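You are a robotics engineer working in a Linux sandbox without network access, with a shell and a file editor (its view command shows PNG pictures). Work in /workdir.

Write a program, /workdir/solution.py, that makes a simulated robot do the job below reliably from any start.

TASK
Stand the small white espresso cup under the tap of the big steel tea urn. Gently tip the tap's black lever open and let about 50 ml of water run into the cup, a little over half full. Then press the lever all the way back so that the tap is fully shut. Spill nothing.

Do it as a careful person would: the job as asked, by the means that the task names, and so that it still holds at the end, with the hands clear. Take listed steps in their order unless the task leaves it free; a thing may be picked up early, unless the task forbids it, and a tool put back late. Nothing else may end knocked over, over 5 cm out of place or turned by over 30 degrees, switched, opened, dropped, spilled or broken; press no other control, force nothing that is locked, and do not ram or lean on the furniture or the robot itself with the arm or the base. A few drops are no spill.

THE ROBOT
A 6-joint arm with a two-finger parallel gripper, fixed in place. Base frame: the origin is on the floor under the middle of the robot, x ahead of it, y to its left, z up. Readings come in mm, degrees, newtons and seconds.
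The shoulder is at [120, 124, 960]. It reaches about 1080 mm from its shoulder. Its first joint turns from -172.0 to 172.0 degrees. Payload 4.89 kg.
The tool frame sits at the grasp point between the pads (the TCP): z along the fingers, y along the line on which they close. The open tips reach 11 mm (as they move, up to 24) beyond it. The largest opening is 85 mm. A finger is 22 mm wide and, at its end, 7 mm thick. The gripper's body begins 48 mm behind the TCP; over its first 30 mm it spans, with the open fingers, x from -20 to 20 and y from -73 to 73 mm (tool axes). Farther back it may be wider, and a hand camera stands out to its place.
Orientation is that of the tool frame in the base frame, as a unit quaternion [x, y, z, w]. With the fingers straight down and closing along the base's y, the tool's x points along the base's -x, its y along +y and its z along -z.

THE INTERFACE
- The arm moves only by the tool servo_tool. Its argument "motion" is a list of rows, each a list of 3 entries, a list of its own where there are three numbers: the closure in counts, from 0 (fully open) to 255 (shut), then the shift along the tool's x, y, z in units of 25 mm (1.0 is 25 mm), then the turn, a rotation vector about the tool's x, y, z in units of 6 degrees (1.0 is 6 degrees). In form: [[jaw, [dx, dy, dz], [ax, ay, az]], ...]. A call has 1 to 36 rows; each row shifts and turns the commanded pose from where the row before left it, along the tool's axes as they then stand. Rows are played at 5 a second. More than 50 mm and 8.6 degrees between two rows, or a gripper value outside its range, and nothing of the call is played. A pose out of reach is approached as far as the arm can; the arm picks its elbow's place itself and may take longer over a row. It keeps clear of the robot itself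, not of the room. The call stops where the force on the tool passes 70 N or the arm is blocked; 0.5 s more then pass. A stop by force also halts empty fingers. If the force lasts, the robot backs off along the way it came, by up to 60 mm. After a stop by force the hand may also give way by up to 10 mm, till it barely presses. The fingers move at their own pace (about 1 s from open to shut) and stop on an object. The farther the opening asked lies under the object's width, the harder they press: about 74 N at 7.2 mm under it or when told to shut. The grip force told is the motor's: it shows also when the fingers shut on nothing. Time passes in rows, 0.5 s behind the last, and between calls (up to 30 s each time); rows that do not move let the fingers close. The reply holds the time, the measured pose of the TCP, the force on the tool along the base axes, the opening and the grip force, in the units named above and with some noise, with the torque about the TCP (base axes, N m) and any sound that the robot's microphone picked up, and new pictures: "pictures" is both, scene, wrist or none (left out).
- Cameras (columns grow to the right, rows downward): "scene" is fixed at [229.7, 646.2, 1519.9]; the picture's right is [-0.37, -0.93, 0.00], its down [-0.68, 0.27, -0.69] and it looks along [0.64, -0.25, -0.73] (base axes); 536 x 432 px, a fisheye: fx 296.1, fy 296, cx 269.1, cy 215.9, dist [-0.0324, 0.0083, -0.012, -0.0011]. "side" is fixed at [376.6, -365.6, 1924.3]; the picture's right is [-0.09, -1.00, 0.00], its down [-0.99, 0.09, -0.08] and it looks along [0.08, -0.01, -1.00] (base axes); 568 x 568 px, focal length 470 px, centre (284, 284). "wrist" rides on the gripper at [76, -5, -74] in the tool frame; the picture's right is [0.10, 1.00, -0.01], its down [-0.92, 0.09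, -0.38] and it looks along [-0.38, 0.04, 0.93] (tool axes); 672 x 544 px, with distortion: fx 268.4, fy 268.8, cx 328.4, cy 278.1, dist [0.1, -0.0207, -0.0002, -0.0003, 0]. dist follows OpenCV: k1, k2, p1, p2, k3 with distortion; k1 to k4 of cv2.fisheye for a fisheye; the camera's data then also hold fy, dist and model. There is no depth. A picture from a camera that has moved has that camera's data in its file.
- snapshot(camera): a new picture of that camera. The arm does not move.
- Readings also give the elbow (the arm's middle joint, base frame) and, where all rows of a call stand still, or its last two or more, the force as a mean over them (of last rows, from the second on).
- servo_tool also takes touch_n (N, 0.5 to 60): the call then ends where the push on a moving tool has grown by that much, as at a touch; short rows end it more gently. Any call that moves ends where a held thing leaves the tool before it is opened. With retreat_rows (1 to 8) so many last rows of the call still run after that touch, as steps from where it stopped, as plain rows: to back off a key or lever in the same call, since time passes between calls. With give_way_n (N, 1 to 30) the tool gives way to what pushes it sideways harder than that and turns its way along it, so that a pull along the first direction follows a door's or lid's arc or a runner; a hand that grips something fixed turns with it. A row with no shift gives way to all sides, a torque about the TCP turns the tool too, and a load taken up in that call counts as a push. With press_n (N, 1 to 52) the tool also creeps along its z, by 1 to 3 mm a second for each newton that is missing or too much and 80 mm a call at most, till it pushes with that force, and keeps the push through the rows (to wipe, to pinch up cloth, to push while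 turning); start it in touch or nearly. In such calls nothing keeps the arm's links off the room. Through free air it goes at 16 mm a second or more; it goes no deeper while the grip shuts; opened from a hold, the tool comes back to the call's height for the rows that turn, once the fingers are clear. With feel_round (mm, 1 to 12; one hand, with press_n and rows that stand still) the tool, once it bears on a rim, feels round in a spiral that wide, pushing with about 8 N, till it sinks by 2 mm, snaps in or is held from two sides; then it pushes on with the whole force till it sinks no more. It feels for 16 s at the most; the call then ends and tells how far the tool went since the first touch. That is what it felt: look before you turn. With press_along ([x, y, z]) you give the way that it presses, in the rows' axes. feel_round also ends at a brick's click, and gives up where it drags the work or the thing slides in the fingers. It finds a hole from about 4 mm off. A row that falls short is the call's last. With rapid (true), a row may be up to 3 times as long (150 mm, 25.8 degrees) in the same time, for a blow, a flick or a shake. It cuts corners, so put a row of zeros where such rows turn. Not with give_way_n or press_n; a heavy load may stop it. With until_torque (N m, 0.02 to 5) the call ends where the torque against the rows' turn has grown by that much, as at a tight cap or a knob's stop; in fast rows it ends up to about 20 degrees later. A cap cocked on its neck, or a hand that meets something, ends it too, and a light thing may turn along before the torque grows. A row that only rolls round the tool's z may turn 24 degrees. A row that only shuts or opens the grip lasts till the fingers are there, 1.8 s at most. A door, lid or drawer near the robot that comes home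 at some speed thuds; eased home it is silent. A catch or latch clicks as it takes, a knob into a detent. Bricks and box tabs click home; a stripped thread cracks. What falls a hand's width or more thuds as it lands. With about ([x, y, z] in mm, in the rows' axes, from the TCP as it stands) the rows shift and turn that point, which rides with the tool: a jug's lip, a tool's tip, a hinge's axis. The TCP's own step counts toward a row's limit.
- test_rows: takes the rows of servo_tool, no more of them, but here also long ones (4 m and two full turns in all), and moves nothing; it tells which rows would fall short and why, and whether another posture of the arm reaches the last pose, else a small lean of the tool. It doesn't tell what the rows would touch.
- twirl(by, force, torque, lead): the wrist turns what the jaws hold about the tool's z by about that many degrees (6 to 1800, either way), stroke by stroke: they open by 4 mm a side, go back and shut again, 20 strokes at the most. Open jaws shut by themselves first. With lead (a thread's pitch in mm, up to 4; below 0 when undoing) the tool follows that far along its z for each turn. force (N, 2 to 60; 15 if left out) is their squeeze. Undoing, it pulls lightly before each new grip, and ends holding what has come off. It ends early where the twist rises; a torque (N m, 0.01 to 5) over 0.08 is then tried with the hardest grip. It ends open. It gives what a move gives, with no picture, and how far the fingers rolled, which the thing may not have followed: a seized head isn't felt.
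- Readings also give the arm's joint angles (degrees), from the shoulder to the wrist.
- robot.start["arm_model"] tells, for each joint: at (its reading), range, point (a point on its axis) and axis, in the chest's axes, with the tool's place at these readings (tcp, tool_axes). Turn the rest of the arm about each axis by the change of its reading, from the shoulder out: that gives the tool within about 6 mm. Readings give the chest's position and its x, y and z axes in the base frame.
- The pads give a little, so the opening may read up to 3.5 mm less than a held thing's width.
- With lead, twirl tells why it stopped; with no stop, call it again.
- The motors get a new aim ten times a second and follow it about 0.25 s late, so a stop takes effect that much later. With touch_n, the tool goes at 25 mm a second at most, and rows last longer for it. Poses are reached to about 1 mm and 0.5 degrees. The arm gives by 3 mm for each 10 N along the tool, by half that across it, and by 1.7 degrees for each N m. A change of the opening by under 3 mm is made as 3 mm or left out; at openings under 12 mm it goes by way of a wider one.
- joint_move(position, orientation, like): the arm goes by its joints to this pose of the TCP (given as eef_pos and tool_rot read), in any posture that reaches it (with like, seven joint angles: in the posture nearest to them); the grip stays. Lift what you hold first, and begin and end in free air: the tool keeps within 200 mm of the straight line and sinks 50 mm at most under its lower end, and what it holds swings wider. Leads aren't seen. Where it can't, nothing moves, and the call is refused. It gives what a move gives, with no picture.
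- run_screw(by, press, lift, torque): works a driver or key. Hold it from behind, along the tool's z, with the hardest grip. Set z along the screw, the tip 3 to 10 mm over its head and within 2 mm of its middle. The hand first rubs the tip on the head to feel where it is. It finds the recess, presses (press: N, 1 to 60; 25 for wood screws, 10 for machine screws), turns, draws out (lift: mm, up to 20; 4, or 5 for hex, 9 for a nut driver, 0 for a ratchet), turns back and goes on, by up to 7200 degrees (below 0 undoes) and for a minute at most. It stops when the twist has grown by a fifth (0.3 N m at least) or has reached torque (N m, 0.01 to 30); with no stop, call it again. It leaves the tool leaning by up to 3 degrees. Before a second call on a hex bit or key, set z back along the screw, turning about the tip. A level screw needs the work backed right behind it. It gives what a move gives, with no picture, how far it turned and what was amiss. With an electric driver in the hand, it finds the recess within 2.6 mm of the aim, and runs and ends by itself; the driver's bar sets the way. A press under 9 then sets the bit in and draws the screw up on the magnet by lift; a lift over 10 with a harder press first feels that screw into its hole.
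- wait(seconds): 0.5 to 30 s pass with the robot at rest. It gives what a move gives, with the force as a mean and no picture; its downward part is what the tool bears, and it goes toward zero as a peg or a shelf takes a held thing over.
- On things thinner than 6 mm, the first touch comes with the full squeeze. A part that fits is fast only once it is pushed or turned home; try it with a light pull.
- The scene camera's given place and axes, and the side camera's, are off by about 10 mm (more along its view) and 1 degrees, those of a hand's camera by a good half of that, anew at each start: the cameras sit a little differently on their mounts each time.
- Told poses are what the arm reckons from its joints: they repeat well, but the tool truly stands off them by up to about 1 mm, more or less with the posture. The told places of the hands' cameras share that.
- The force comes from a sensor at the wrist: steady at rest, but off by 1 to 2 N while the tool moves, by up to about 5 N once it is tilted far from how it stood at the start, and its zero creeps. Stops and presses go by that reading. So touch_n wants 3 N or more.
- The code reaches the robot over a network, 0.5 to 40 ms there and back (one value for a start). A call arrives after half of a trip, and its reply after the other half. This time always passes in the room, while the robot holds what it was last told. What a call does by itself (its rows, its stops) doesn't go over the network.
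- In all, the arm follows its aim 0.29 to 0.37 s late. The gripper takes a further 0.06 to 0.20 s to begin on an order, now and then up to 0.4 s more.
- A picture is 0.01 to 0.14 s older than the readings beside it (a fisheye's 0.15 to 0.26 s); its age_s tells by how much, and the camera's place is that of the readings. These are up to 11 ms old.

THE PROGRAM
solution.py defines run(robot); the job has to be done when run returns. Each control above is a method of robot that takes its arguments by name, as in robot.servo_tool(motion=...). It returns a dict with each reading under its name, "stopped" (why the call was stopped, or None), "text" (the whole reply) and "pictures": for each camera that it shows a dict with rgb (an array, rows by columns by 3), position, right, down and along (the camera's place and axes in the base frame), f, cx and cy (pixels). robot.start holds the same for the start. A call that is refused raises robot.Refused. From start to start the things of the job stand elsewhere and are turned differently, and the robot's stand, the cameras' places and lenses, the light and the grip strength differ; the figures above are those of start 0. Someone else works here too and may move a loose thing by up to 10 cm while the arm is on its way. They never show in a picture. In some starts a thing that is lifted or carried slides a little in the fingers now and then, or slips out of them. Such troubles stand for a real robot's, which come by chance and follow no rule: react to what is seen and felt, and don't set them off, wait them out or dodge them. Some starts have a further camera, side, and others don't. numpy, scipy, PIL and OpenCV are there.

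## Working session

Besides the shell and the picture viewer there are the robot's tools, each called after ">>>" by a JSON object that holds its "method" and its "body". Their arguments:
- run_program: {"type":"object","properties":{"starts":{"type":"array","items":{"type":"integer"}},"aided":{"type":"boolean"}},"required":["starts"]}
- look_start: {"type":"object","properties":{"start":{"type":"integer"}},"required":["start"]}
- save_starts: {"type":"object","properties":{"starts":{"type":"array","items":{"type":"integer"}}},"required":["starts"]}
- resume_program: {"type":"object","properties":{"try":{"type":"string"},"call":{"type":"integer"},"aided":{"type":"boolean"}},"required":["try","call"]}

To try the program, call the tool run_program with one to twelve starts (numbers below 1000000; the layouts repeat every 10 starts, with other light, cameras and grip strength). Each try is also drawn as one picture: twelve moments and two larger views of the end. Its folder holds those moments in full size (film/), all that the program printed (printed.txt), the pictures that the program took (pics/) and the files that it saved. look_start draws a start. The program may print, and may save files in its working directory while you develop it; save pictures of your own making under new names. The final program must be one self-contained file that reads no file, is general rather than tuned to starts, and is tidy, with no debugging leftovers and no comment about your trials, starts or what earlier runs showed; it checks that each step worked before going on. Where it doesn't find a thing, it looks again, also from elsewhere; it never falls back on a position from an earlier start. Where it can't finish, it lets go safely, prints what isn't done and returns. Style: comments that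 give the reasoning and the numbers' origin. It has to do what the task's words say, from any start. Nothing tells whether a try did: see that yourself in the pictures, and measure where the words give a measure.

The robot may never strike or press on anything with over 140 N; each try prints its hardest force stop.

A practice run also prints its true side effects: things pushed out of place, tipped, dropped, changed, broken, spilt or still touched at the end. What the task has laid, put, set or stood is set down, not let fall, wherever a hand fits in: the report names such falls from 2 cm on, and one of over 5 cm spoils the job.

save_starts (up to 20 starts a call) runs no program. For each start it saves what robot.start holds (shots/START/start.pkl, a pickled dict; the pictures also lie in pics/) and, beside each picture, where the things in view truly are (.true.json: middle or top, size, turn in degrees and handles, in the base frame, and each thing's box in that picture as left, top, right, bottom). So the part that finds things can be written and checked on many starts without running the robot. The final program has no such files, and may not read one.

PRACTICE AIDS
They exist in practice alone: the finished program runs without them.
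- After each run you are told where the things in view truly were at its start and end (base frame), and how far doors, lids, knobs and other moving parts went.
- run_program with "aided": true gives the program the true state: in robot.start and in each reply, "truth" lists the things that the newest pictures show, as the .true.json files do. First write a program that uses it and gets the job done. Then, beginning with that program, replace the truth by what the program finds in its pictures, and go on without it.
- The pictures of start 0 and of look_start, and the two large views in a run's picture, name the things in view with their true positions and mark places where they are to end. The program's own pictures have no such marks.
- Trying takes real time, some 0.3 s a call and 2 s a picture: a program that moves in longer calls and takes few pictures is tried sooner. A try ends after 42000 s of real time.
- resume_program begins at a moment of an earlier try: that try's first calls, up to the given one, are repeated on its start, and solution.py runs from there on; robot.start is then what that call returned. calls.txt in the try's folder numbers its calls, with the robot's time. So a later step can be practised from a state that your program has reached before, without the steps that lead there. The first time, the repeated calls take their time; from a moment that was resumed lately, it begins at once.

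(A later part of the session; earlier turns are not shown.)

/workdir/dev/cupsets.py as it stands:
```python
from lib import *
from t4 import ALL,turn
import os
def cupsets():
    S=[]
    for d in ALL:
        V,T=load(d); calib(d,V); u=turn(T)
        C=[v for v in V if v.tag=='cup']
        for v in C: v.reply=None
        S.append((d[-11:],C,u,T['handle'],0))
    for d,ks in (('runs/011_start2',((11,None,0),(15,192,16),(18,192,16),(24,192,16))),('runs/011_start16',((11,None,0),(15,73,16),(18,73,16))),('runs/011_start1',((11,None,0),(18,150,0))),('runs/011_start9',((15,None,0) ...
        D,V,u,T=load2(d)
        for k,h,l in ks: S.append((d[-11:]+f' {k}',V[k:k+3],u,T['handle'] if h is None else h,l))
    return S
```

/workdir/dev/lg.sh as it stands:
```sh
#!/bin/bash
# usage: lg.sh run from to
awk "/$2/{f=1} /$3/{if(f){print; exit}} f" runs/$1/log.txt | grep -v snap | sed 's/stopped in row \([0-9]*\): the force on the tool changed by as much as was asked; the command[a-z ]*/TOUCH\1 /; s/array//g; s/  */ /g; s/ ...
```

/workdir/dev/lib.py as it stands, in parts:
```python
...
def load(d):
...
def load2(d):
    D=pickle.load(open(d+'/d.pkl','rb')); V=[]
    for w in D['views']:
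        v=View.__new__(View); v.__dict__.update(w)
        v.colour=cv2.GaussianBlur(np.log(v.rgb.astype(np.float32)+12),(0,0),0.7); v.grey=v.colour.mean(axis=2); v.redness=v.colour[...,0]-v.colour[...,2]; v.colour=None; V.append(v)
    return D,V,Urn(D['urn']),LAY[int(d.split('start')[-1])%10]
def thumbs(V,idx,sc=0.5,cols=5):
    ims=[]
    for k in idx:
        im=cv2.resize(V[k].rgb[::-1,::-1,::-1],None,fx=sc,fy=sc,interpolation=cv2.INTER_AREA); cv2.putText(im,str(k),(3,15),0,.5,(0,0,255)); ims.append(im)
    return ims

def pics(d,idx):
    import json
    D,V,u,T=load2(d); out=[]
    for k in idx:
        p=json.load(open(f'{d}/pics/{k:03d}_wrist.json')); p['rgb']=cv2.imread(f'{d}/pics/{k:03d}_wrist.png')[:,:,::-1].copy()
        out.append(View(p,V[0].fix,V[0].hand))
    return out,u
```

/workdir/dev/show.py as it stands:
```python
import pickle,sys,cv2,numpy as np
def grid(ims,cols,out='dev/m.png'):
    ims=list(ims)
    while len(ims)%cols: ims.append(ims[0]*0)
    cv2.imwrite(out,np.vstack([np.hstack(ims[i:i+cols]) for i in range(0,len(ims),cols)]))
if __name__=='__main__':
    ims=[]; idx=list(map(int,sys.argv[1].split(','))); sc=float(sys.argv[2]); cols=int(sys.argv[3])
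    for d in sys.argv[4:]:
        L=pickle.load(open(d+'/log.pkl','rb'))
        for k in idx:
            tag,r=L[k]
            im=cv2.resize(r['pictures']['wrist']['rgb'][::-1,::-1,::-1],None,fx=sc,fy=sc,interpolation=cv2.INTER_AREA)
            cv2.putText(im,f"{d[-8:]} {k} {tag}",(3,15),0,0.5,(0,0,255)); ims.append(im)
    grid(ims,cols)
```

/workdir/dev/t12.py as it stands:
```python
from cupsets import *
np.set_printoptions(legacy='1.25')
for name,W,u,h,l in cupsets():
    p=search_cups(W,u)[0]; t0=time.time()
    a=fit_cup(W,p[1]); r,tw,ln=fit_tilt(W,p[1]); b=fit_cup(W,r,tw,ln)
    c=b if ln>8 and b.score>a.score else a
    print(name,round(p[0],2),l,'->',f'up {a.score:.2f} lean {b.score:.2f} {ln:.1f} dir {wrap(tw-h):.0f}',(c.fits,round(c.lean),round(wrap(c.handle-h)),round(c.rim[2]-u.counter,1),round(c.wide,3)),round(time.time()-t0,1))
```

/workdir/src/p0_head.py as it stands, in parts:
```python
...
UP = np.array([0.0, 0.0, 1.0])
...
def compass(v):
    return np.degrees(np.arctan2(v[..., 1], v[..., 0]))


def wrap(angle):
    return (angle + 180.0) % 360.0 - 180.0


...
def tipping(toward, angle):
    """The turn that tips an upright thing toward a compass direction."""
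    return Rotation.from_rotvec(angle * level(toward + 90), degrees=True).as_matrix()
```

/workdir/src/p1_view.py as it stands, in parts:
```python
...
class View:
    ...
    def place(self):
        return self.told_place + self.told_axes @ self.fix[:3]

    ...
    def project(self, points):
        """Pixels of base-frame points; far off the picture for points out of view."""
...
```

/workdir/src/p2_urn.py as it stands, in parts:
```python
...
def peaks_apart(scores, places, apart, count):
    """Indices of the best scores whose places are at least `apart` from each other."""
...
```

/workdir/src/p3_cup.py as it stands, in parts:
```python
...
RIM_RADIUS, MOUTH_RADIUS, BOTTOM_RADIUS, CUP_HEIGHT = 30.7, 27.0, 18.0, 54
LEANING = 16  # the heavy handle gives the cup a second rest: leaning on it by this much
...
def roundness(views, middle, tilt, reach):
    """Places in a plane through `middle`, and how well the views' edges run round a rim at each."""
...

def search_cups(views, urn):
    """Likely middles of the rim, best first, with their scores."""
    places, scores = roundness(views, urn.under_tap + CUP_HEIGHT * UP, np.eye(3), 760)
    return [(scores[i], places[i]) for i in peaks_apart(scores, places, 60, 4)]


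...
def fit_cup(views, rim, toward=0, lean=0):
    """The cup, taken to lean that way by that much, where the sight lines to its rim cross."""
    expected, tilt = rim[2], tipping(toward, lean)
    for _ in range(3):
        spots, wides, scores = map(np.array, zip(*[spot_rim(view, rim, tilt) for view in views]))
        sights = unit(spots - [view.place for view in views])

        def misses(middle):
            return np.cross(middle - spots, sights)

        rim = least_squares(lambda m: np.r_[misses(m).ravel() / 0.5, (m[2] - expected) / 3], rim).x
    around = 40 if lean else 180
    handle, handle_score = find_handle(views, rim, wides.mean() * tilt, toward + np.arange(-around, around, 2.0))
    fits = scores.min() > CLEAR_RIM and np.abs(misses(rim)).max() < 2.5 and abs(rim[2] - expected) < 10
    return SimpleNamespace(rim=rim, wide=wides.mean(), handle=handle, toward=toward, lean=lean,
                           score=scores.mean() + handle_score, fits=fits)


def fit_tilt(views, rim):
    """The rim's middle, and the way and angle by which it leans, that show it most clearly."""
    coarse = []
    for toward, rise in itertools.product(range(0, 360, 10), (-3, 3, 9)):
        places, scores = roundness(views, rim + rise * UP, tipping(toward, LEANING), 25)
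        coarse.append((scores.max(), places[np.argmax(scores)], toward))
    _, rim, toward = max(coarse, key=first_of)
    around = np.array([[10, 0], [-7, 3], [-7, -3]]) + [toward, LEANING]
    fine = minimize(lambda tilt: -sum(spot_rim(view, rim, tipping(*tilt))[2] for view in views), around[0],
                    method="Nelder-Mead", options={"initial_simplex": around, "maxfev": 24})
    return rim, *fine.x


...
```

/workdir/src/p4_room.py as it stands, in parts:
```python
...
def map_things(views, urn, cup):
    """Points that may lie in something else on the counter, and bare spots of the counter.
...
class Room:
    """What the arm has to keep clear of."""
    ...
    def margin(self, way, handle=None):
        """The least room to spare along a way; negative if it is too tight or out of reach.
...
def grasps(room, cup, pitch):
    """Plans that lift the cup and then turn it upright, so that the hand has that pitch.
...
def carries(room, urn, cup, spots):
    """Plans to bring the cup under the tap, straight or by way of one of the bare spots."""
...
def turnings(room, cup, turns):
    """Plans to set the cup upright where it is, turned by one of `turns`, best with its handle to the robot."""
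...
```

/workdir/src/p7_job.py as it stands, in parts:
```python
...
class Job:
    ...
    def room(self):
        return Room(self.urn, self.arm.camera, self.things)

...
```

```bash
cd /workdir && python - <<'E'
from dev.sub import sub
sub('src/p3_cup.py',
('''def search_cups(views, urn):
    """Likely middles of the rim, best first, with their scores."""
    places, scores = roundness(views, urn.under_tap + CUP_HEIGHT * UP, np.eye(3), 760)
    return [(scores[i], places[i]) for i in peaks_apart(scores, places, 60, 4)]
''','''def search_leaning(views, near, step):
    """The likeliest leaning rim within 50 mm of a place: its score, its middle and the way it leans."""
    found = []
    for toward, rise in itertools.product(range(0, 360, step), (-9, -3, 3, 9, 15)):
        places, scores = roundness(views, near + rise * UP, tipping(toward, LEANING), 50)
        scores[np.abs(places[:, 2] - near[2] - 3) > 9] = 0
        found.append((scores.max(), places[np.argmax(scores)], toward))
    return max(found, key=first_of)


def search_cups(views, urn):
    """Places at or near which a rim is likely, best first, with their scores.

    A cup that leans away shows no level circle but its bottom, so leaning rims are tried round each place.
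    """
    places, scores = roundness(views, urn.under_tap + CUP_HEIGHT * UP, np.eye(3), 760)
    return sorted([(max(scores[i], search_leaning(views, places[i], 30)[0]), places[i])
                   for i in peaks_apart(scores, places, 60, 6)], key=first_of, reverse=True)
'''),
('''    coarse = []
    for toward, rise in itertools.product(range(0, 360, 10), (-3, 3, 9)):
        places, scores = roundness(views, rim + rise * UP, tipping(toward, LEANING), 25)
        coarse.append((scores.max(), places[np.argmax(scores)], toward))
    _, rim, toward = max(coarse, key=first_of)
''','''    _, rim, toward = search_leaning(views, rim, 10)
'''))
sub('dev/cupsets.py',('''    return S''','''    V,u=pics('runs/028_start35',[93,97,100,104,108,111]); S+=[('35a',V[:3],u,-58,16),('35b',V[3:],u,-58,16)]
    return S'''))
sub('dev/t12.py',('p=search_cups(W,u)[0]; t0=time.time()','t0=time.time(); P=search_cups(W,u); p=P[0]'),('round(p[0],2),l','round(p[0],2),[round(q[0],2) for q in P[1:3]],l'))
E
cat > dev/t33.py <<'E'
from lib import *
import re
np.set_printoptions(legacy='1.25')
for d in sorted(glob.glob('runs/028_*')+glob.glob('runs/018_*')):
    D,V,u,T=load2(d); t0=time.time()
    P=search_cups(V[:11],u); c=T['cup'] if '35' not in d else np.array([530,-764,0])
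    print(d[5:],[(round(s,2),round(np.linalg.norm((p-c)[:2]))) for s,p in P],round(time.time()-t0,1),flush=True)
E
(timeout 550 python dev/t33.py > dev/o33.txt 2>&1 &) ; timeout 560 python dev/t12.py; cat dev/o33.txt
```

```text
/008_start1 0.88 [0.81, 0.39] 0 -> up 2.37 lean 1.83 3.6 dir -107 (True, 0, 0, 55.9, 1.003) 12.2
/008_start2 0.81 [0.41, 0.4] 0 -> up 1.99 lean 1.57 1.3 dir -52 (True, 0, -1, 52.3, 0.977) 12.1
/008_start3 0.86 [0.37, 0.35] 0 -> up 2.15 lean 1.70 5.1 dir 107 (True, 0, 1, 53.8, 1.01) 11.7
/008_start5 0.89 [0.27, 0.26] 0 -> up 2.12 lean 1.66 -0.6 dir -111 (True, 0, 1, 54.5, 1.027) 10.9
/008_start7 0.85 [0.38, 0.37] 0 -> up 2.38 lean 2.37 1.5 dir 28 (True, 0, -1, 52.6, 0.97) 11.2
/008_start8 0.81 [0.32, 0.3] 0 -> up 2.40 lean 1.78 1.0 dir 101 (True, 0, 1, 53.5, 0.96) 11.6
/008_start9 0.87 [0.48, 0.41] 0 -> up 2.44 lean 1.86 -0.3 dir 99 (True, 0, 0, 56.8, 1.0) 11.3
008_start13 0.87 [0.42, 0.33] 0 -> up 2.19 lean 1.75 2.5 dir 133 (True, 0, 1, 54.3, 1.013) 11.5
008_start14 0.85 [0.31, 0.29] 0 -> up 2.38 lean 2.38 -0.7 dir -29 (True, 0, 0, 56.6, 1.007) 11.4
008_start15 0.88 [0.23, 0.2] 0 -> up 2.11 lean 1.67 1.2 dir -123 (True, 0, -1, 54.6, 1.03) 10.3
008_start16 0.86 [0.38, 0.35] 0 -> up 2.64 lean 2.11 -0.7 dir -70 (True, 0, 1, 55.1, 1.007) 10.5
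008_start20 0.86 [0.37, 0.36] 0 -> up 2.51 lean 2.04 -2.3 dir -146 (True, 0, -1, 54.4, 0.97) 11.2
/007_start0 0.83 [0.4, 0.3] 0 -> up 2.19 lean 1.63 -1.0 dir 174 (True, 0, 1, 53.1, 0.97) 12.0
/007_start4 0.82 [0.31, 0.31] 0 -> up 2.16 lean 2.16 -0.7 dir -29 (True, 0, 0, 53.5, 1.013) 10.7
/007_start6 0.83 [0.31, 0.3] 0 -> up 2.04 lean 1.54 1.1 dir -86 (True, 0, 1, 53.7, 0.987) 10.6
007_start11 0.86 [0.86, 0.82] 0 -> up 0.09 lean 2.51 0.1 dir -24 (False, 0, -180, 61.5, 0.88) 10.8
/011_start2 11 0.83 [0.4, 0.36] 0 -> up 1.91 lean 1.33 14.3 dir -111 (True, 0, -1, 52.0, 0.977) 11.2
/011_start2 15 0.7 [0.69, 0.37] 16 -> up 0.48 lean 2.86 15.7 dir 10 (True, 16, -2, 55.8, 0.993) 11.4
/011_start2 18 0.68 [0.68, 0.36] 16 -> up 1.37 lean 2.69 14.4 dir 5 (True, 14, -5, 55.2, 0.973) 10.8
/011_start2 24 0.73 [0.73, 0.41] 16 -> up 1.03 lean 2.56 15.1 dir 4 (True, 15, -4, 57.6, 0.967) 10.7
011_start16 11 0.83 [0.31, 0.31] 0 -> up 2.61 lean 2.08 0.2 dir -67 (True, 0, 1, 56.1, 1.017) 11.2
011_start16 15 0.72 [0.36, 0.34] 16 -> up 1.15 lean 2.32 15.3 dir -1 (True, 15, 1, 58.6, 1.013) 11.5
011_start16 18 0.77 [0.43, 0.32] 16 -> up 1.46 lean 2.53 15.6 dir -1 (True, 16, 1, 58.8, 1.02) 11.7
/011_start1 11 0.9 [0.8, 0.27] 0 -> up 2.70 lean 2.17 1.6 dir -84 (True, 0, 0, 55.2, 1.01) 11.5
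/011_start1 18 0.77 [0.45, 0.41] 0 -> up 2.95 lean 2.59 -1.7 dir 135 (True, 0, -2, 56.5, 1.03) 11.7
/011_start9 15 0.87 [0.39, 0.39] 0 -> up 2.53 lean 2.03 -0.7 dir 159 (True, 0, 0, 55.3, 1.0) 11.8
/011_start9 19 0.8 [0.55, 0.37] 0 -> up 2.98 lean 2.73 -2.3 dir 157 (True, 0, 0, 55.1, 1.01) 12.0
017_start21 11 0.87 [0.34, 0.33] 0 -> up 2.65 lean 2.65 -0.4 dir -30 (True, 0, 0, 55.8, 1.017) 10.9
017_start21 17 0.83 [0.56, 0.39] 16 -> up 1.49 lean 2.80 17.9 dir -12 (True, 18, -2, 57.8, 1.023) 11.3
017_start21 21 0.77 [0.4, 0.39] 0 -> up 2.88 lean 2.55 -0.9 dir 157 (True, 0, 0, 56.1, 1.023) 10.6
017_start23 11 0.89 [0.85, 0.4] 0 -> up 2.61 lean 2.36 0.5 dir 50 (True, 0, -1, 55.9, 1.023) 10.6
017_start23 16 0.88 [0.42, 0.38] 16 -> up 1.66 lean 2.50 15.1 dir -0 (True, 15, 0, 58.3, 1.013) 10.3
017_start23 22 0.78 [0.37, 0.32] 16 -> up 1.40 lean 2.80 16.1 dir 3 (True, 16, 1, 58.7, 1.043) 10.7
017_start23 26 0.79 [0.54, 0.38] 0 -> up 3.08 lean 2.77 -0.8 dir 177 (True, 0, 2, 56.7, 1.043) 10.8
35a 0.62 [0.36, 0.3] 16 -> up 0.28 lean 1.79 15.7 dir 1 (True, 16, 1, 61.7, 1.02) 10.7
35b 0.58 [0.3, 0.29] 16 -> up 0.42 lean 1.72 15.5 dir 4 (True, 15, 4, 60.9, 1.017) 10.3
018_start25 [(0.76, 305), (0.51, 684), (0.41, 596), (0.4, 636), (0.39, 513), (0.37, 482)] 6.9
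018_start26 [(0.79, 81), (0.64, 657), (0.59, 662), (0.58, 739), (0.51, 605), (0.43, 381)] 7.1
018_start27 [(0.84, 1), (0.57, 855), (0.46, 163), (0.39, 418), (0.37, 701), (0.33, 651)] 6.7
018_start28 [(0.79, 2), (0.75, 70), (0.49, 531), (0.43, 586), (0.38, 468), (0.36, 685)] 6.6
018_start29 [(0.86, 4), (0.47, 154), (0.44, 732), (0.4, 810), (0.33, 807), (0.32, 381)] 6.8
018_start32 [(0.78, 2), (0.49, 619), (0.48, 566), (0.47, 661), (0.39, 775), (0.37, 507)] 6.8
028_start30 [(0.78, 0), (0.55, 434), (0.52, 403), (0.5, 676), (0.4, 457), (0.39, 539)] 6.6
028_start31 [(0.89, 1), (0.62, 430), (0.47, 616), (0.43, 710), (0.41, 700), (0.33, 503)] 6.3
028_start33 [(0.88, 2), (0.69, 370), (0.45, 360), (0.39, 766), (0.38, 851), (0.36, 767)] 6.4
028_start34 [(0.81, 1), (0.65, 740), (0.65, 807), (0.53, 827), (0.5, 518), (0.4, 473)] 6.8
028_start35 [(0.64, 38), (0.55, 566), (0.52, 391), (0.47, 659), (0.39, 552), (0.38, 407)] 6.7
028_start36 [(0.83, 1), (0.51, 382), (0.46, 658), (0.45, 651), (0.44, 675), (0.37, 712)] 6.6
028_start38 [(0.9, 2), (0.63, 684), (0.53, 529), (0.47, 737), (0.47, 707), (0.37, 470)] 6.7
028_start48 [(0.78, 1), (0.47, 532), (0.43, 614), (0.4, 288), (0.36, 472), (0.35, 505)] 6.6
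```

```bash
cd /workdir && python - <<'E'
from dev.sub import sub
sub('src/p3_cup.py',
('''    """Places at or near which a rim is likely, best first, with their scores.

    A cup that leans away shows no level circle but its bottom, so leaning rims are tried round each place.
    """
    places, scores = roundness(views, urn.under_tap + CUP_HEIGHT * UP, np.eye(3), 760)
    return sorted([(max(scores[i], search_leaning(views, places[i], 30)[0]), places[i])
                   for i in peaks_apart(scores, places, 60, 6)], key=first_of, reverse=True)
''','''    """Likely middles of the rim, best first, with their scores."""
    places, scores = roundness(views, urn.under_tap + CUP_HEIGHT * UP, np.eye(3), 760)
    found = []
    for i in peaks_apart(scores, places, 60, 6):
        # A cup that leans away shows no level circle but its bottom. The best of
        # many tilts scores a little higher by chance, which is taken off again.
        score, rim, _ = search_leaning(views, places[i], 30)
        found.append(max((scores[i], places[i]), (score - 0.08, np.r_[rim[:2], places[i, 2]]), key=first_of))
    return sorted(found, key=first_of, reverse=True)
'''))
E
(timeout 550 python dev/t33.py > dev/o33.txt 2>&1 &) ; timeout 560 python dev/t12.py | cut -c1-140; cat dev/o33.txt
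```

```text
/008_start1 0.88 [0.73, 0.32] 0 -> up 2.37 lean 1.83 3.6 dir -107 (True, 0, 0, 55.9, 1.003) 10.4
/008_start2 0.74 [0.35, 0.32] 0 -> up 1.99 lean 1.57 1.3 dir -52 (True, 0, -1, 52.3, 0.977) 11.4
/008_start3 0.86 [0.29, 0.27] 0 -> up 2.15 lean 1.70 5.1 dir 107 (True, 0, 1, 53.8, 1.01) 12.0
/008_start5 0.89 [0.22, 0.2] 0 -> up 2.12 lean 1.66 -0.6 dir -111 (True, 0, 1, 54.5, 1.027) 11.2
/008_start7 0.85 [0.3, 0.29] 0 -> up 2.38 lean 2.37 1.5 dir 28 (True, 0, -1, 52.6, 0.97) 11.1
/008_start8 0.78 [0.26, 0.24] 0 -> up 2.40 lean 1.78 1.0 dir 101 (True, 0, 1, 53.5, 0.96) 11.1
/008_start9 0.87 [0.44, 0.33] 0 -> up 2.44 lean 1.86 -0.3 dir 99 (True, 0, 0, 56.8, 1.0) 11.6
008_start13 0.87 [0.34, 0.27] 0 -> up 2.19 lean 1.75 2.5 dir 133 (True, 0, 1, 54.3, 1.013) 11.3
008_start14 0.85 [0.26, 0.24] 0 -> up 2.38 lean 2.38 -0.7 dir -29 (True, 0, 0, 56.6, 1.007) 10.8
008_start15 0.88 [0.2, 0.19] 0 -> up 2.11 lean 1.67 1.2 dir -123 (True, 0, -1, 54.6, 1.03) 10.6
008_start16 0.8 [0.3, 0.27] 0 -> up 2.64 lean 2.11 -0.7 dir -70 (True, 0, 1, 55.1, 1.007) 10.8
008_start20 0.84 [0.29, 0.29] 0 -> up 2.51 lean 2.04 -2.3 dir -146 (True, 0, -1, 54.4, 0.97) 10.5
/007_start0 0.8 [0.35, 0.24] 0 -> up 2.19 lean 1.63 -1.0 dir 174 (True, 0, 1, 53.1, 0.97) 10.3
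/007_start4 0.82 [0.25, 0.24] 0 -> up 2.16 lean 2.16 -0.7 dir -29 (True, 0, 0, 53.5, 1.013) 10.3
/007_start6 0.78 [0.27, 0.24] 0 -> up 2.04 lean 1.54 1.1 dir -86 (True, 0, 1, 53.7, 0.987) 10.3
007_start11 0.86 [0.78, 0.74] 0 -> up 2.51 lean 2.51 -0.5 dir -20 (True, 0, 0, 53.7, 1.013) 10.1
/011_start2 11 0.77 [0.33, 0.31] 0 -> up 1.91 lean 1.33 14.3 dir -111 (True, 0, -1, 52.0, 0.977) 10.5
/011_start2 15 0.62 [0.62, 0.37] 16 -> up 0.38 lean 2.85 15.6 dir 10 (True, 16, -4, 56.2, 0.983) 10.4
/011_start2 18 0.6 [0.6, 0.3] 16 -> up 1.24 lean 2.69 14.4 dir 4 (True, 14, -4, 55.4, 0.97) 10.5
/011_start2 24 0.65 [0.65, 0.41] 16 -> up 1.01 lean 2.56 14.5 dir 5 (True, 14, -5, 57.3, 0.967) 10.1
011_start16 11 0.81 [0.26, 0.24] 0 -> up 2.61 lean 2.08 0.2 dir -67 (True, 0, 1, 56.1, 1.017) 9.9
011_start16 15 0.64 [0.3, 0.3] 16 -> up 1.02 lean 2.31 15.3 dir -1 (True, 15, 1, 58.2, 1.013) 10.1
011_start16 18 0.69 [0.35, 0.27] 16 -> up 1.42 lean 2.53 15.9 dir -2 (True, 16, 2, 58.5, 1.02) 10.8
/011_start1 11 0.9 [0.72, 0.2] 0 -> up 2.70 lean 2.17 1.6 dir -84 (True, 0, 0, 55.2, 1.01) 11.4
/011_start1 18 0.77 [0.37, 0.34] 0 -> up 2.95 lean 2.59 -1.7 dir 135 (True, 0, -2, 56.5, 1.03) 10.8
/011_start9 15 0.87 [0.35, 0.34] 0 -> up 2.53 lean 2.03 -0.7 dir 159 (True, 0, 0, 55.3, 1.0) 10.4
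/011_start9 19 0.77 [0.47, 0.32] 0 -> up 2.98 lean 2.73 -2.3 dir 157 (True, 0, 0, 55.1, 1.01) 11.2
017_start21 11 0.87 [0.29, 0.26] 0 -> up 2.65 lean 2.65 -0.4 dir -30 (True, 0, 0, 55.8, 1.017) 11.6
017_start21 17 0.79 [0.48, 0.33] 16 -> up 1.49 lean 2.80 17.9 dir -12 (True, 18, -2, 57.8, 1.023) 13.2
017_start21 21 0.77 [0.35, 0.32] 0 -> up 2.88 lean 2.55 -0.9 dir 157 (True, 0, 0, 56.1, 1.023) 11.6
017_start23 11 0.89 [0.77, 0.32] 0 -> up 2.61 lean 2.36 0.5 dir 50 (True, 0, -1, 55.9, 1.023) 12.7
017_start23 16 0.81 [0.34, 0.3] 16 -> up 1.66 lean 2.50 15.1 dir -0 (True, 15, 0, 58.3, 1.013) 14.0
017_start23 22 0.7 [0.29, 0.28] 16 -> up 1.38 lean 2.80 16.1 dir 2 (True, 16, 2, 58.6, 1.043) 16.5
017_start23 26 0.79 [0.46, 0.3] 0 -> up 3.08 lean 2.77 -0.8 dir 177 (True, 0, 2, 56.7, 1.043) 12.2
35a 0.54 [0.29, 0.23] 16 -> up 0.85 lean 1.79 15.9 dir 1 (True, 16, 3, 61.7, 1.023) 13.3
35b 0.5 [0.29, 0.23] 16 -> up 0.78 lean 1.72 15.6 dir 3 (True, 16, 3, 60.9, 1.02) 12.5
018_start25 [(0.68, 299), (0.51, 684), (0.38, 596), (0.38, 636), (0.36, 482), (0.33, 513)] 6.3
018_start26 [(0.79, 81), (0.56, 659), (0.51, 671), (0.5, 732), (0.48, 605), (0.42, 381)] 6.4
018_start27 [(0.84, 1), (0.5, 855), (0.39, 163), (0.37, 701), (0.33, 651), (0.33, 418)] 6.2
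018_start28 [(0.79, 2), (0.67, 2), (0.45, 531), (0.38, 468), (0.35, 535), (0.35, 685)] 6.2
018_start29 [(0.86, 4), (0.44, 732), (0.4, 154), (0.34, 810), (0.31, 807), (0.3, 381)] 6.1
018_start32 [(0.78, 2), (0.46, 619), (0.43, 566), (0.39, 624), (0.37, 775), (0.35, 507)] 6.1
028_start30 [(0.71, 0), (0.47, 435), (0.44, 432), (0.42, 664), (0.39, 457), (0.36, 539)] 6.1
028_start31 [(0.88, 1), (0.54, 426), (0.43, 710), (0.39, 644), (0.34, 700), (0.32, 503)] 6.2
028_start33 [(0.88, 2), (0.66, 370), (0.39, 766), (0.37, 375), (0.35, 767), (0.35, 851)] 6.3
028_start34 [(0.81, 1), (0.57, 739), (0.57, 746), (0.49, 827), (0.42, 518), (0.4, 473)] 6.2
028_start35 [(0.56, 3), (0.52, 391), (0.47, 659), (0.47, 567), (0.39, 552), (0.38, 407)] 6.2
028_start36 [(0.81, 1), (0.48, 382), (0.4, 651), (0.38, 665), (0.37, 675), (0.35, 712)] 6.2
028_start38 [(0.9, 2), (0.63, 684), (0.45, 529), (0.44, 737), (0.43, 707), (0.37, 470)] 6.3
028_start48 [(0.78, 1), (0.43, 614), (0.39, 532), (0.36, 472), (0.35, 505), (0.34, 288)] 6.3
```

```bash
cd /workdir; cat src/p*.py dev/tail.py > solution.py; grep -n "411.8\|409.4" runs/028_start35/calls.txt | cut -c1-150
```

```text
215:215 409.4 s servo_tool
216:216 411.8 s servo_tool
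```

>>> {"method": "resume_program", "body": {"try": "028_start35", "call": 216, "aided": true}}

```text
start 35: the program ran to its end; ended at 790 s after 190 calls; force stops 0; side effects: none; picture: runs/029_start35/film.png
truly, at the start (base frame, mm): espresso cup middle [449.0, -478.0, 946.0], turned -43.0 degrees; teapot lid middle [80.0, -654.0, 1050.0], turned 156.0 degrees; teapot middle [84.0, -656.0, 978.0], turned 156.0 degrees
truly, at the end (base frame, mm): espresso cup middle [537.0, -775.0, 944.0], turned -58.0 degrees
truly, parts that move: tea urn tap lever turns from 0 (shut) to 60 (open) degrees: 0 at the start, 0 to 0 on the way, 0 at the end; tea top drawer slides from 0 (shut) to 412 (open) mm: 0 at the start, 0 to 0 on the way, 0 at the end; half cup button slides from 0 (shut) to 4 (open) mm: -0 at the start, -0 to -0 on the way, -0 at the end; tea urn heat dial turns from 180 (shut) to 0 (open) degrees: 180 at the start, 180 to 180 on the way, 180 at the end
Not done: standing the cup under the tap and drawing the water; the arm was stopped on its way (stopped in row 15: the force on the tool changed by as much as was asked; the commanded pose now lies on the row's line, as far along as the tool got).
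```

```bash
cd /workdir && grep -v "snap\|test" runs/029_start35/log.txt | grep "==\|RAISED\|stopped" | cut -c1-420; echo; dev/lg.sh 029_start35 "find_cup" "stand_clear" 200
```

```text
== 482.1 v11 inspect_urn True 
== 482.1 v11 find_urn None [ 524.6 -756.5 1072.5] 920.4 1.031 1.028
== 500.7 v14 find_cup [3] [ 532.4 -764.6  981.5] w 1.02 h 310.33705139160156 lean 15.390487670898438 s 2.01 off 11.2
61 516.2 25 stopped in row 14: the force on the tool changed by as much as was asked; the commanded po [489.0, -728.1, 1094.5] [1.0, -0.1, -1.6] 85.2 0.2 [([537.0, -775.0, 944.0], -58.0, 16, [902.0, 986.0]), 0.0]
begin_plan RAISED Unfinished("the arm was stopped on its way (stopped in row 14: the force on the tool changed by as much as was asked; the commanded pose now lies on the row's line, as far along as the tool got)")
stand_cup RAISED Unfinished("the arm was stopped on its way (stopped in row 14: the force on the tool changed by as much as was asked; the commanded pose now lies on the row's line, as far along as the tool got)")
== 539.1 v14 stand_clear None 
== 610.9 v11 inspect_urn True 
== 610.9 v11 find_urn None [ 524.6 -755.8 1071.2] 919.1 1.030 1.027
== 628.8 v14 find_cup [3] [ 532.5 -764.2  979.6] w 1.02 h 309.3019104003906 lean 15.54754638671875 s 2.01 off 11.5
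124 644.3 26 stopped in row 15: the force on the tool changed by as much as was asked; the commanded po [494.9, -729.4, 1089.7] [2.3, -3.2, -1.3] 85.2 0.0 [([537.0, -775.0, 944.0], -58.0, 16, [902.0, 986.0]), 0.0]
begin_plan RAISED Unfinished("the arm was stopped on its way (stopped in row 15: the force on the tool changed by as much as was asked; the commanded pose now lies on the row's line, as far along as the tool got)")
stand_cup RAISED Unfinished("the arm was stopped on its way (stopped in row 15: the force on the tool changed by as much as was asked; the commanded pose now lies on the row's line, as far along as the tool got)")
== 665.7 v14 stand_clear None 
== 736.3 v11 inspect_urn True 
== 736.3 v11 find_urn None [ 523.3 -755.7 1068.5] 916.0 1.032 1.030
== 754.7 v14 find_cup [3] [ 530.8 -763.8  976.9] w 1.03 h 308.90515899658203 lean 15.740219116210938 s 2.03 off 11.1
186 768.7 25 stopped in row 15: the force on the tool changed by as much as was asked; the commanded po [491.6, -731.1, 1088.9] [1.0, -2.3, -0.8] 85.2 0.1 [([537.0, -775.0, 944.0], -58.0, 16, [902.0, 986.0]), 0.0]
begin_plan RAISED Unfinished("the arm was stopped on its way (stopped in row 15: the force on the tool changed by as much as was asked; the commanded pose now lies on the row's line, as far along as the tool got)")
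stand_cup RAISED Unfinished("the arm was stopped on its way (stopped in row 15: the force on the tool changed by as much as was asked; the commanded pose now lies on the row's line, as far along as the tool got)")
== 790.1 v14 stand_clear None 

== 500.7 v14 find_cup [3] [ 532.4 -764.6 981.5] w 1.02 h 310.33705139160156 lean 15.390487670898438 s 2.01 off 11.2
61 516.2 25 TOUCH14 [489, -728.1, 1094.5] [1, -0.1, -1.6] 85.2 0.2 [([537, -775, 944], -58, 16, [902, 986]), 0]
begin_plan RAISED Unfinished("the arm was stopped on its way (TOUCH14 's line, as far along as the tool got)")
stand_cup RAISED Unfinished("the arm was stopped on its way (TOUCH14 's line, as far along as the tool got)")
63 524.1 36 [421.4, -585.1, 1176.2] [2.8, -2.4, -1.4] 85.2 0.1 [([537, -775, 944], -58, 16, [902, 986]), 0]
64 532.8 36 [353.5, -441.2, 1258.4] [2.5, -2.1, -1.4] 85.2 0.1 [([537, -775, 944], -58, 16, [902, 986]), 0]
65 539.1 24 [310.5, -350.4, 1311.1] [2.1, -1.5, -1.8] 85.2 0.1 [([537, -775, 944], -58, 16, [902, 986])]
== 539.1 v14 stand_clear None 
```

```bash
cd /workdir && cat > dev/t34.py <<'E'
from lib import *
d='runs/029_start35'
D,V,u,T=load2(d); cup=SimpleNamespace(**D['cup']); print(cup,u.figures)
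things,spots=map_things(V,u,cup); room=Room(u,D['camera'],things)
P=carries(room,u,cup,spots)
for p in P[:4]: print('carry',round(p.margin,1),round(p.cost,1),p.handle,p.approach[0],p.approach[-1],p.way[-1])
P=turnings(room,cup,[-90,-60,60,90,0])
for p in P[:6]: print('turn',round(p.margin,1),round(p.cost,1),p.handle,p.approach[0],p.approach[-1],p.way[-1])
for pitch in range(14,60,6):
    print(pitch,[(p.handle,round(p.margin),round(room.margin([p.approach[-1]])),round(Room(u,D['camera'],np.array([[0,0,0.]])).margin([p.approach[-1]]))) for p in grasps(room,cup,pitch)])
E
timeout 300 python dev/t34.py; ls runs/029_start35/pics | tail -30 | tr '\n' ' '
```

```text
namespace(rim=array([ 530.82, -763.82,  976.88]), wide=np.float64(1.0266666666666668), handle=np.float64(308.90515899658203), toward=np.float64(304.90515899658203), lean=np.float64(15.740219116210938), score=np.float64(2.0342606271513572), fits=np.True_) [ 416.46 -876.46  916.04    1.03    1.03   48.5   156.15]
carry -7.4 9.2 40.0 [ 530.54 -758.28 1055.09  -90.06   58.84   -9.18] [ 530.54 -758.28  975.09  -90.06   58.84   -9.18] [ 528.58 -749.73  990.88 -131.5    46.      0.  ]
carry -7.4 9.6 40.0 [ 530.54 -758.28 1055.09  -90.06   58.84   -9.18] [ 530.54 -758.28  975.09  -90.06   58.84   -9.18] [ 527.88 -749.21  990.88 -121.5    46.      0.  ]
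carry -7.4 10.0 40.0 [ 530.54 -758.28 1055.09  -90.06   58.84   -9.18] [ 530.54 -758.28  975.09  -90.06   58.84   -9.18] [ 527.1  -748.82  990.88 -111.5    46.      0.  ]
carry -2.3 15.3 58.0 [ 532.05 -758.52 1054.79 -108.05   55.41  -12.68] [ 532.05 -758.52  974.79 -108.05   55.41  -12.68] [ 528.58 -749.73  990.88 -131.5    46.      0.  ]
turn 1.4 18.5 50.0 [ 531.39 -758.36 1054.94 -100.     49.08  -11.25] [ 531.39 -758.36  974.94 -100.     49.08  -11.25] [ 531.78 -758.92  990.88 -101.09   38.      0.  ]
turn -3.3 15.7 40.0 [ 530.54 -758.28 1055.09  -90.06   50.84   -9.18] [ 530.54 -758.28  975.09  -90.06   50.84   -9.18] [ 530.92 -758.82  990.88  -91.09   38.      0.  ]
turn 1.0 21.8 58.0 [ 532.05 -758.52 1054.79 -108.05   47.41  -12.68] [ 532.05 -758.52  974.79 -108.05   47.41  -12.68] [ 532.46 -759.1   990.88 -109.09   38.      0.  ]
turn -0.4 21.5 58.0 [ 532.05 -758.52 1054.79 -108.05   53.41  -12.68] [ 532.05 -758.52  974.79 -108.05   53.41  -12.68] [ 532.46 -759.1   990.88 -109.09   44.      0.  ]
turn -7.9 15.4 40.0 [ 530.54 -758.28 1055.09  -90.06   56.84   -9.18] [ 530.54 -758.28  975.09  -90.06   56.84   -9.18] [ 530.92 -758.82  990.88  -91.09   44.      0.  ]
turn -8.7 15.1 40.0 [ 530.54 -758.28 1055.09  -90.06   62.84   -9.18] [ 530.54 -758.28  975.09  -90.06   62.84   -9.18] [ 530.92 -758.82  990.88  -91.09   50.      0.  ]
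14 [(-58.0, -43, -43, -43), (-50.0, -39, -39, -39), (-40.0, -33, -32, -32), (-25.0, -8, -8, -8), (0.0, -17, -17, -17), (25.0, -6, -6, -6), (40.0, -1, -1, -1), (50.0, -4, -4, -4), (58.0, -7, -7, -7)]
20 [(-58.0, -54, -54, -54), (-50.0, -45, -44, -44), (-40.0, -35, -34, -34), (-25.0, -9, -9, -9), (0.0, -19, -17, -17), (25.0, -6, -6, -6), (40.0, 2, 2, 2), (50.0, 7, 7, 7), (58.0, 4, 4, 4)]
26 [(-58.0, -48, -48, -48), (-50.0, -47, -47, -47), (-40.0, -39, -39, -39), (-25.0, -12, -12, -12), (0.0, -19, -19, -19), (25.0, -6, -6, -6), (40.0, 2, 2, 2), (50.0, 9, 9, 9), (58.0, 12, 15, 15)]
32 [(-58.0, -33, -33, -33), (-50.0, -54, -54, -54), (-40.0, -41, -41, -41), (-25.0, -15, -14, -14), (0.0, -20, -20, -20), (25.0, -5, -5, -5), (40.0, 2, 2, 2), (50.0, 9, 9, 9), (58.0, 12, 15, 15)]
38 [(-58.0, -52, -24, -24), (-50.0, -42, -39, -39), (-40.0, -55, -50, -50), (-25.0, -20, -17, -17), (0.0, -21, -21, -21), (25.0, -8, -8, -8), (40.0, -3, -3, -3), (50.0, 3, 3, 3), (58.0, 8, 8, 8)]
44 [(-58.0, -45, -24, -24), (-50.0, -42, -33, -33), (-40.0, -52, -52, -52), (-25.0, -30, -30, -30), (0.0, -21, -21, -21), (25.0, -11, -11, -11), (40.0, -8, -8, -8), (50.0, -6, -6, -6), (58.0, 0, 0, 0)]
50 [(-58.0, -36, -28, -28), (-50.0, -36, -36, -36), (-40.0, -40, -38, -38), (-25.0, -42, -42, -42), (0.0, -23, -22, -22), (25.0, -19, -18, -18), (40.0, -9, -9, -9), (50.0, -9, -9, -9), (58.0, -6, -6, -6)]
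56 [(-58.0, -48, -33, -33), (-50.0, -39, -38, -38), (-40.0, -40, -38, -38), (-25.0, -52, -51, -51), (0.0, -27, -27, -27), (25.0, -22, -21, -21), (40.0, -13, -13, -13), (50.0, -8, -7, -7), (58.0, -6, -6, -6)]
399_wrist.json 399_wrist.png 403_wrist.json 403_wrist.png 406_wrist.json 406_wrist.png 409_wrist.json 409_wrist.png 412_wrist.json 412_wrist.png 428_wrist.json 428_wrist.png 432_wrist.json 432_wrist.png 435_wrist.json 435_wrist.png 438_wrist.json 438_wrist.png 441_wrist.json 441_wrist.png 445_wrist.json 445_wrist.png 448_wrist.json 448_wrist.png 450_wrist.json 450_wrist.png 451_wrist.json 451_wrist.png 452_wrist.json 452_wrist.png 
```

```bash
cd /workdir && cat > dev/t35.py <<'E'
from lib import *
import json
d='runs/029_start35'
for k in (441,445,448,450,451): print(k,json.load(open(f'{d}/pics/{k}_wrist.json'))['position'])
V,u=pics(d,[441,445,448,450])
grid(thumbs(V,range(4),1),2)
E
timeout 300 python dev/t35.py; grep -n "^18[3-7] " runs/029_start35/log.txt | cut -c1-250
```

```text
441 [492.9, -577.4, 1169.7]
445 [405.0, -621.0, 1170.1]
448 [476.6, -630.4, 1114.0]
450 [403.3, -489.6, 1203.4]
451 [331.7, -350.3, 1294.4]
147:183 snap [([537.0, -775.0, 944.0], -58.0, 16, [902.0, 986.0]), 0.0]
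149:186 768.7 25 stopped in row 15: the force on the tool changed by as much as was asked; the commanded po [491.6, -731.1, 1088.9] [1.0, -2.3, -0.8] 85.2 0.1 [([537.0, -775.0, 944.0], -58.0, 16, [902.0, 986.0]), 0.0]
```

View /workdir/dev/m.png

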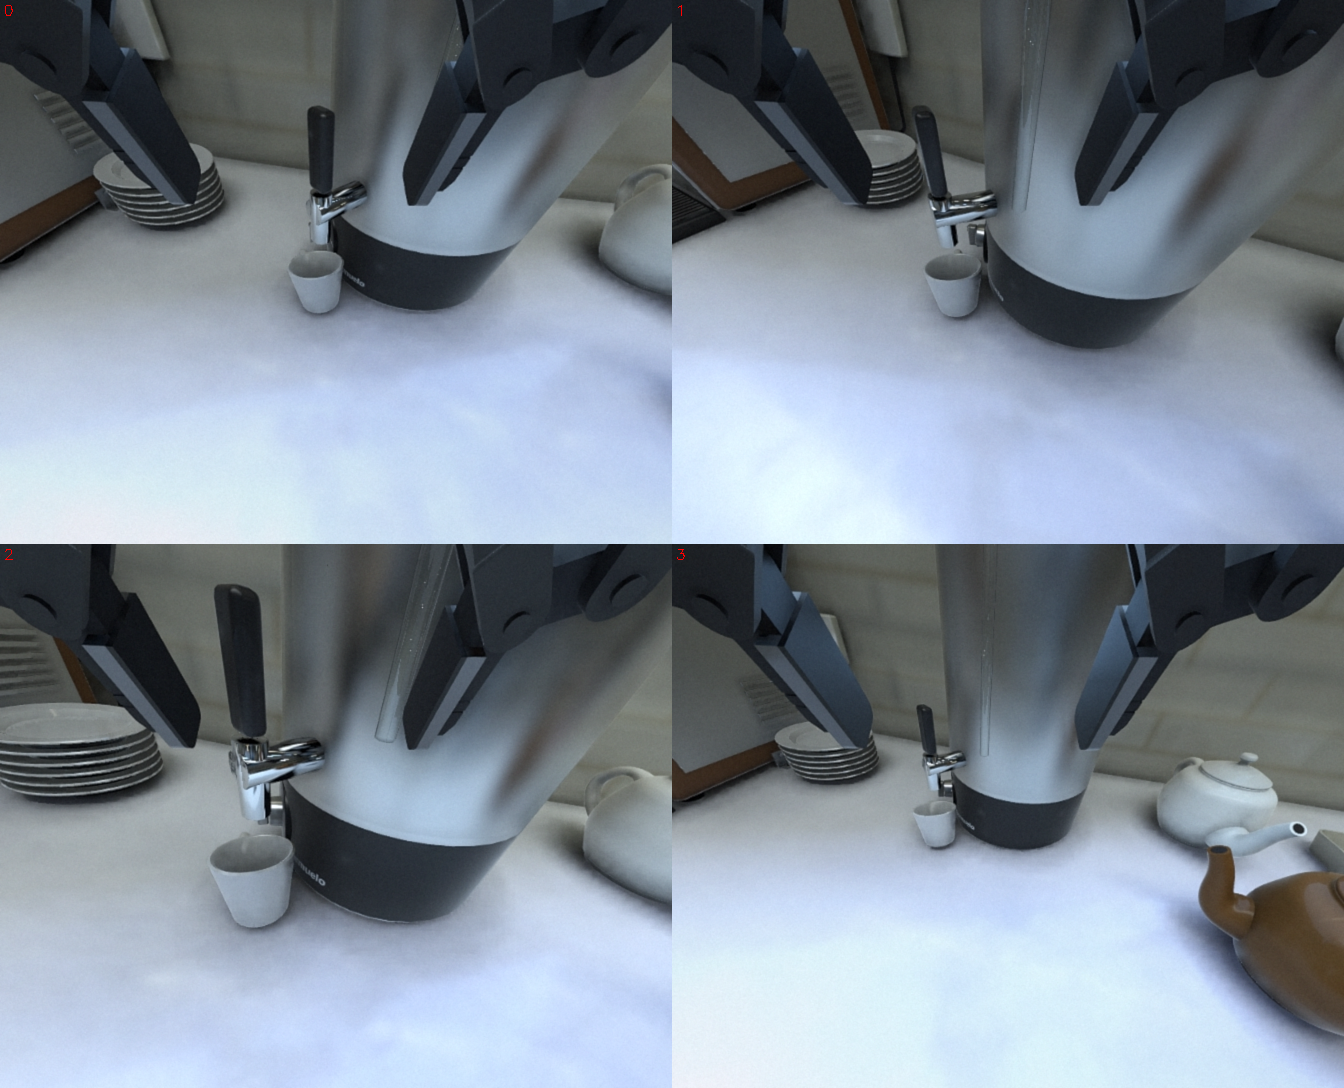

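```bash
cd /workdir; cat > dev/t35.py <<'E'
from lib import *
d='runs/029_start35'
V,u=pics(d,[445,448,450])
def tri(px):
    px=np.array([671,543])-np.array(px,float)
    r=least_squares(lambda p:np.ravel([v.project(p)-q for v,q in zip(V,px)]),u.pivot); p=r.x-u.foot
    print(np.hypot(*p[:2])/u.wide,wrap(compass(p)-u.facing),p[2]/u.tall,r.fun)
tri([(349,208),(385,196),(313,209)])
tri([(322,205),(322,209),(293,213)])
ims=[]
for dd,ks in (('runs/028_start30',(8,9,10,11,12,13)),):
    D,W,u,T=load2(dd); print(len(W))
    for k in ks:
        v=W[k]; im=np.ascontiguousarray(v.rgb[:,:,::-1]); ims.append(np.clip(im[::-1,::-1]*1.3,0,255).astype(np.uint8))
grid(ims,3)
E
timeout 300 python dev/t35.py
```

```text
121.49844407439937 23.726825366181856 156.0732778205791 [-0.02  0.55 -0.09  0.13  0.13 -1.32]
116.40842480363165 5.4483041357379705 136.86473919432598 [-0.22  0.46 -0.35 -0.01  0.99 -0.79]
24
```

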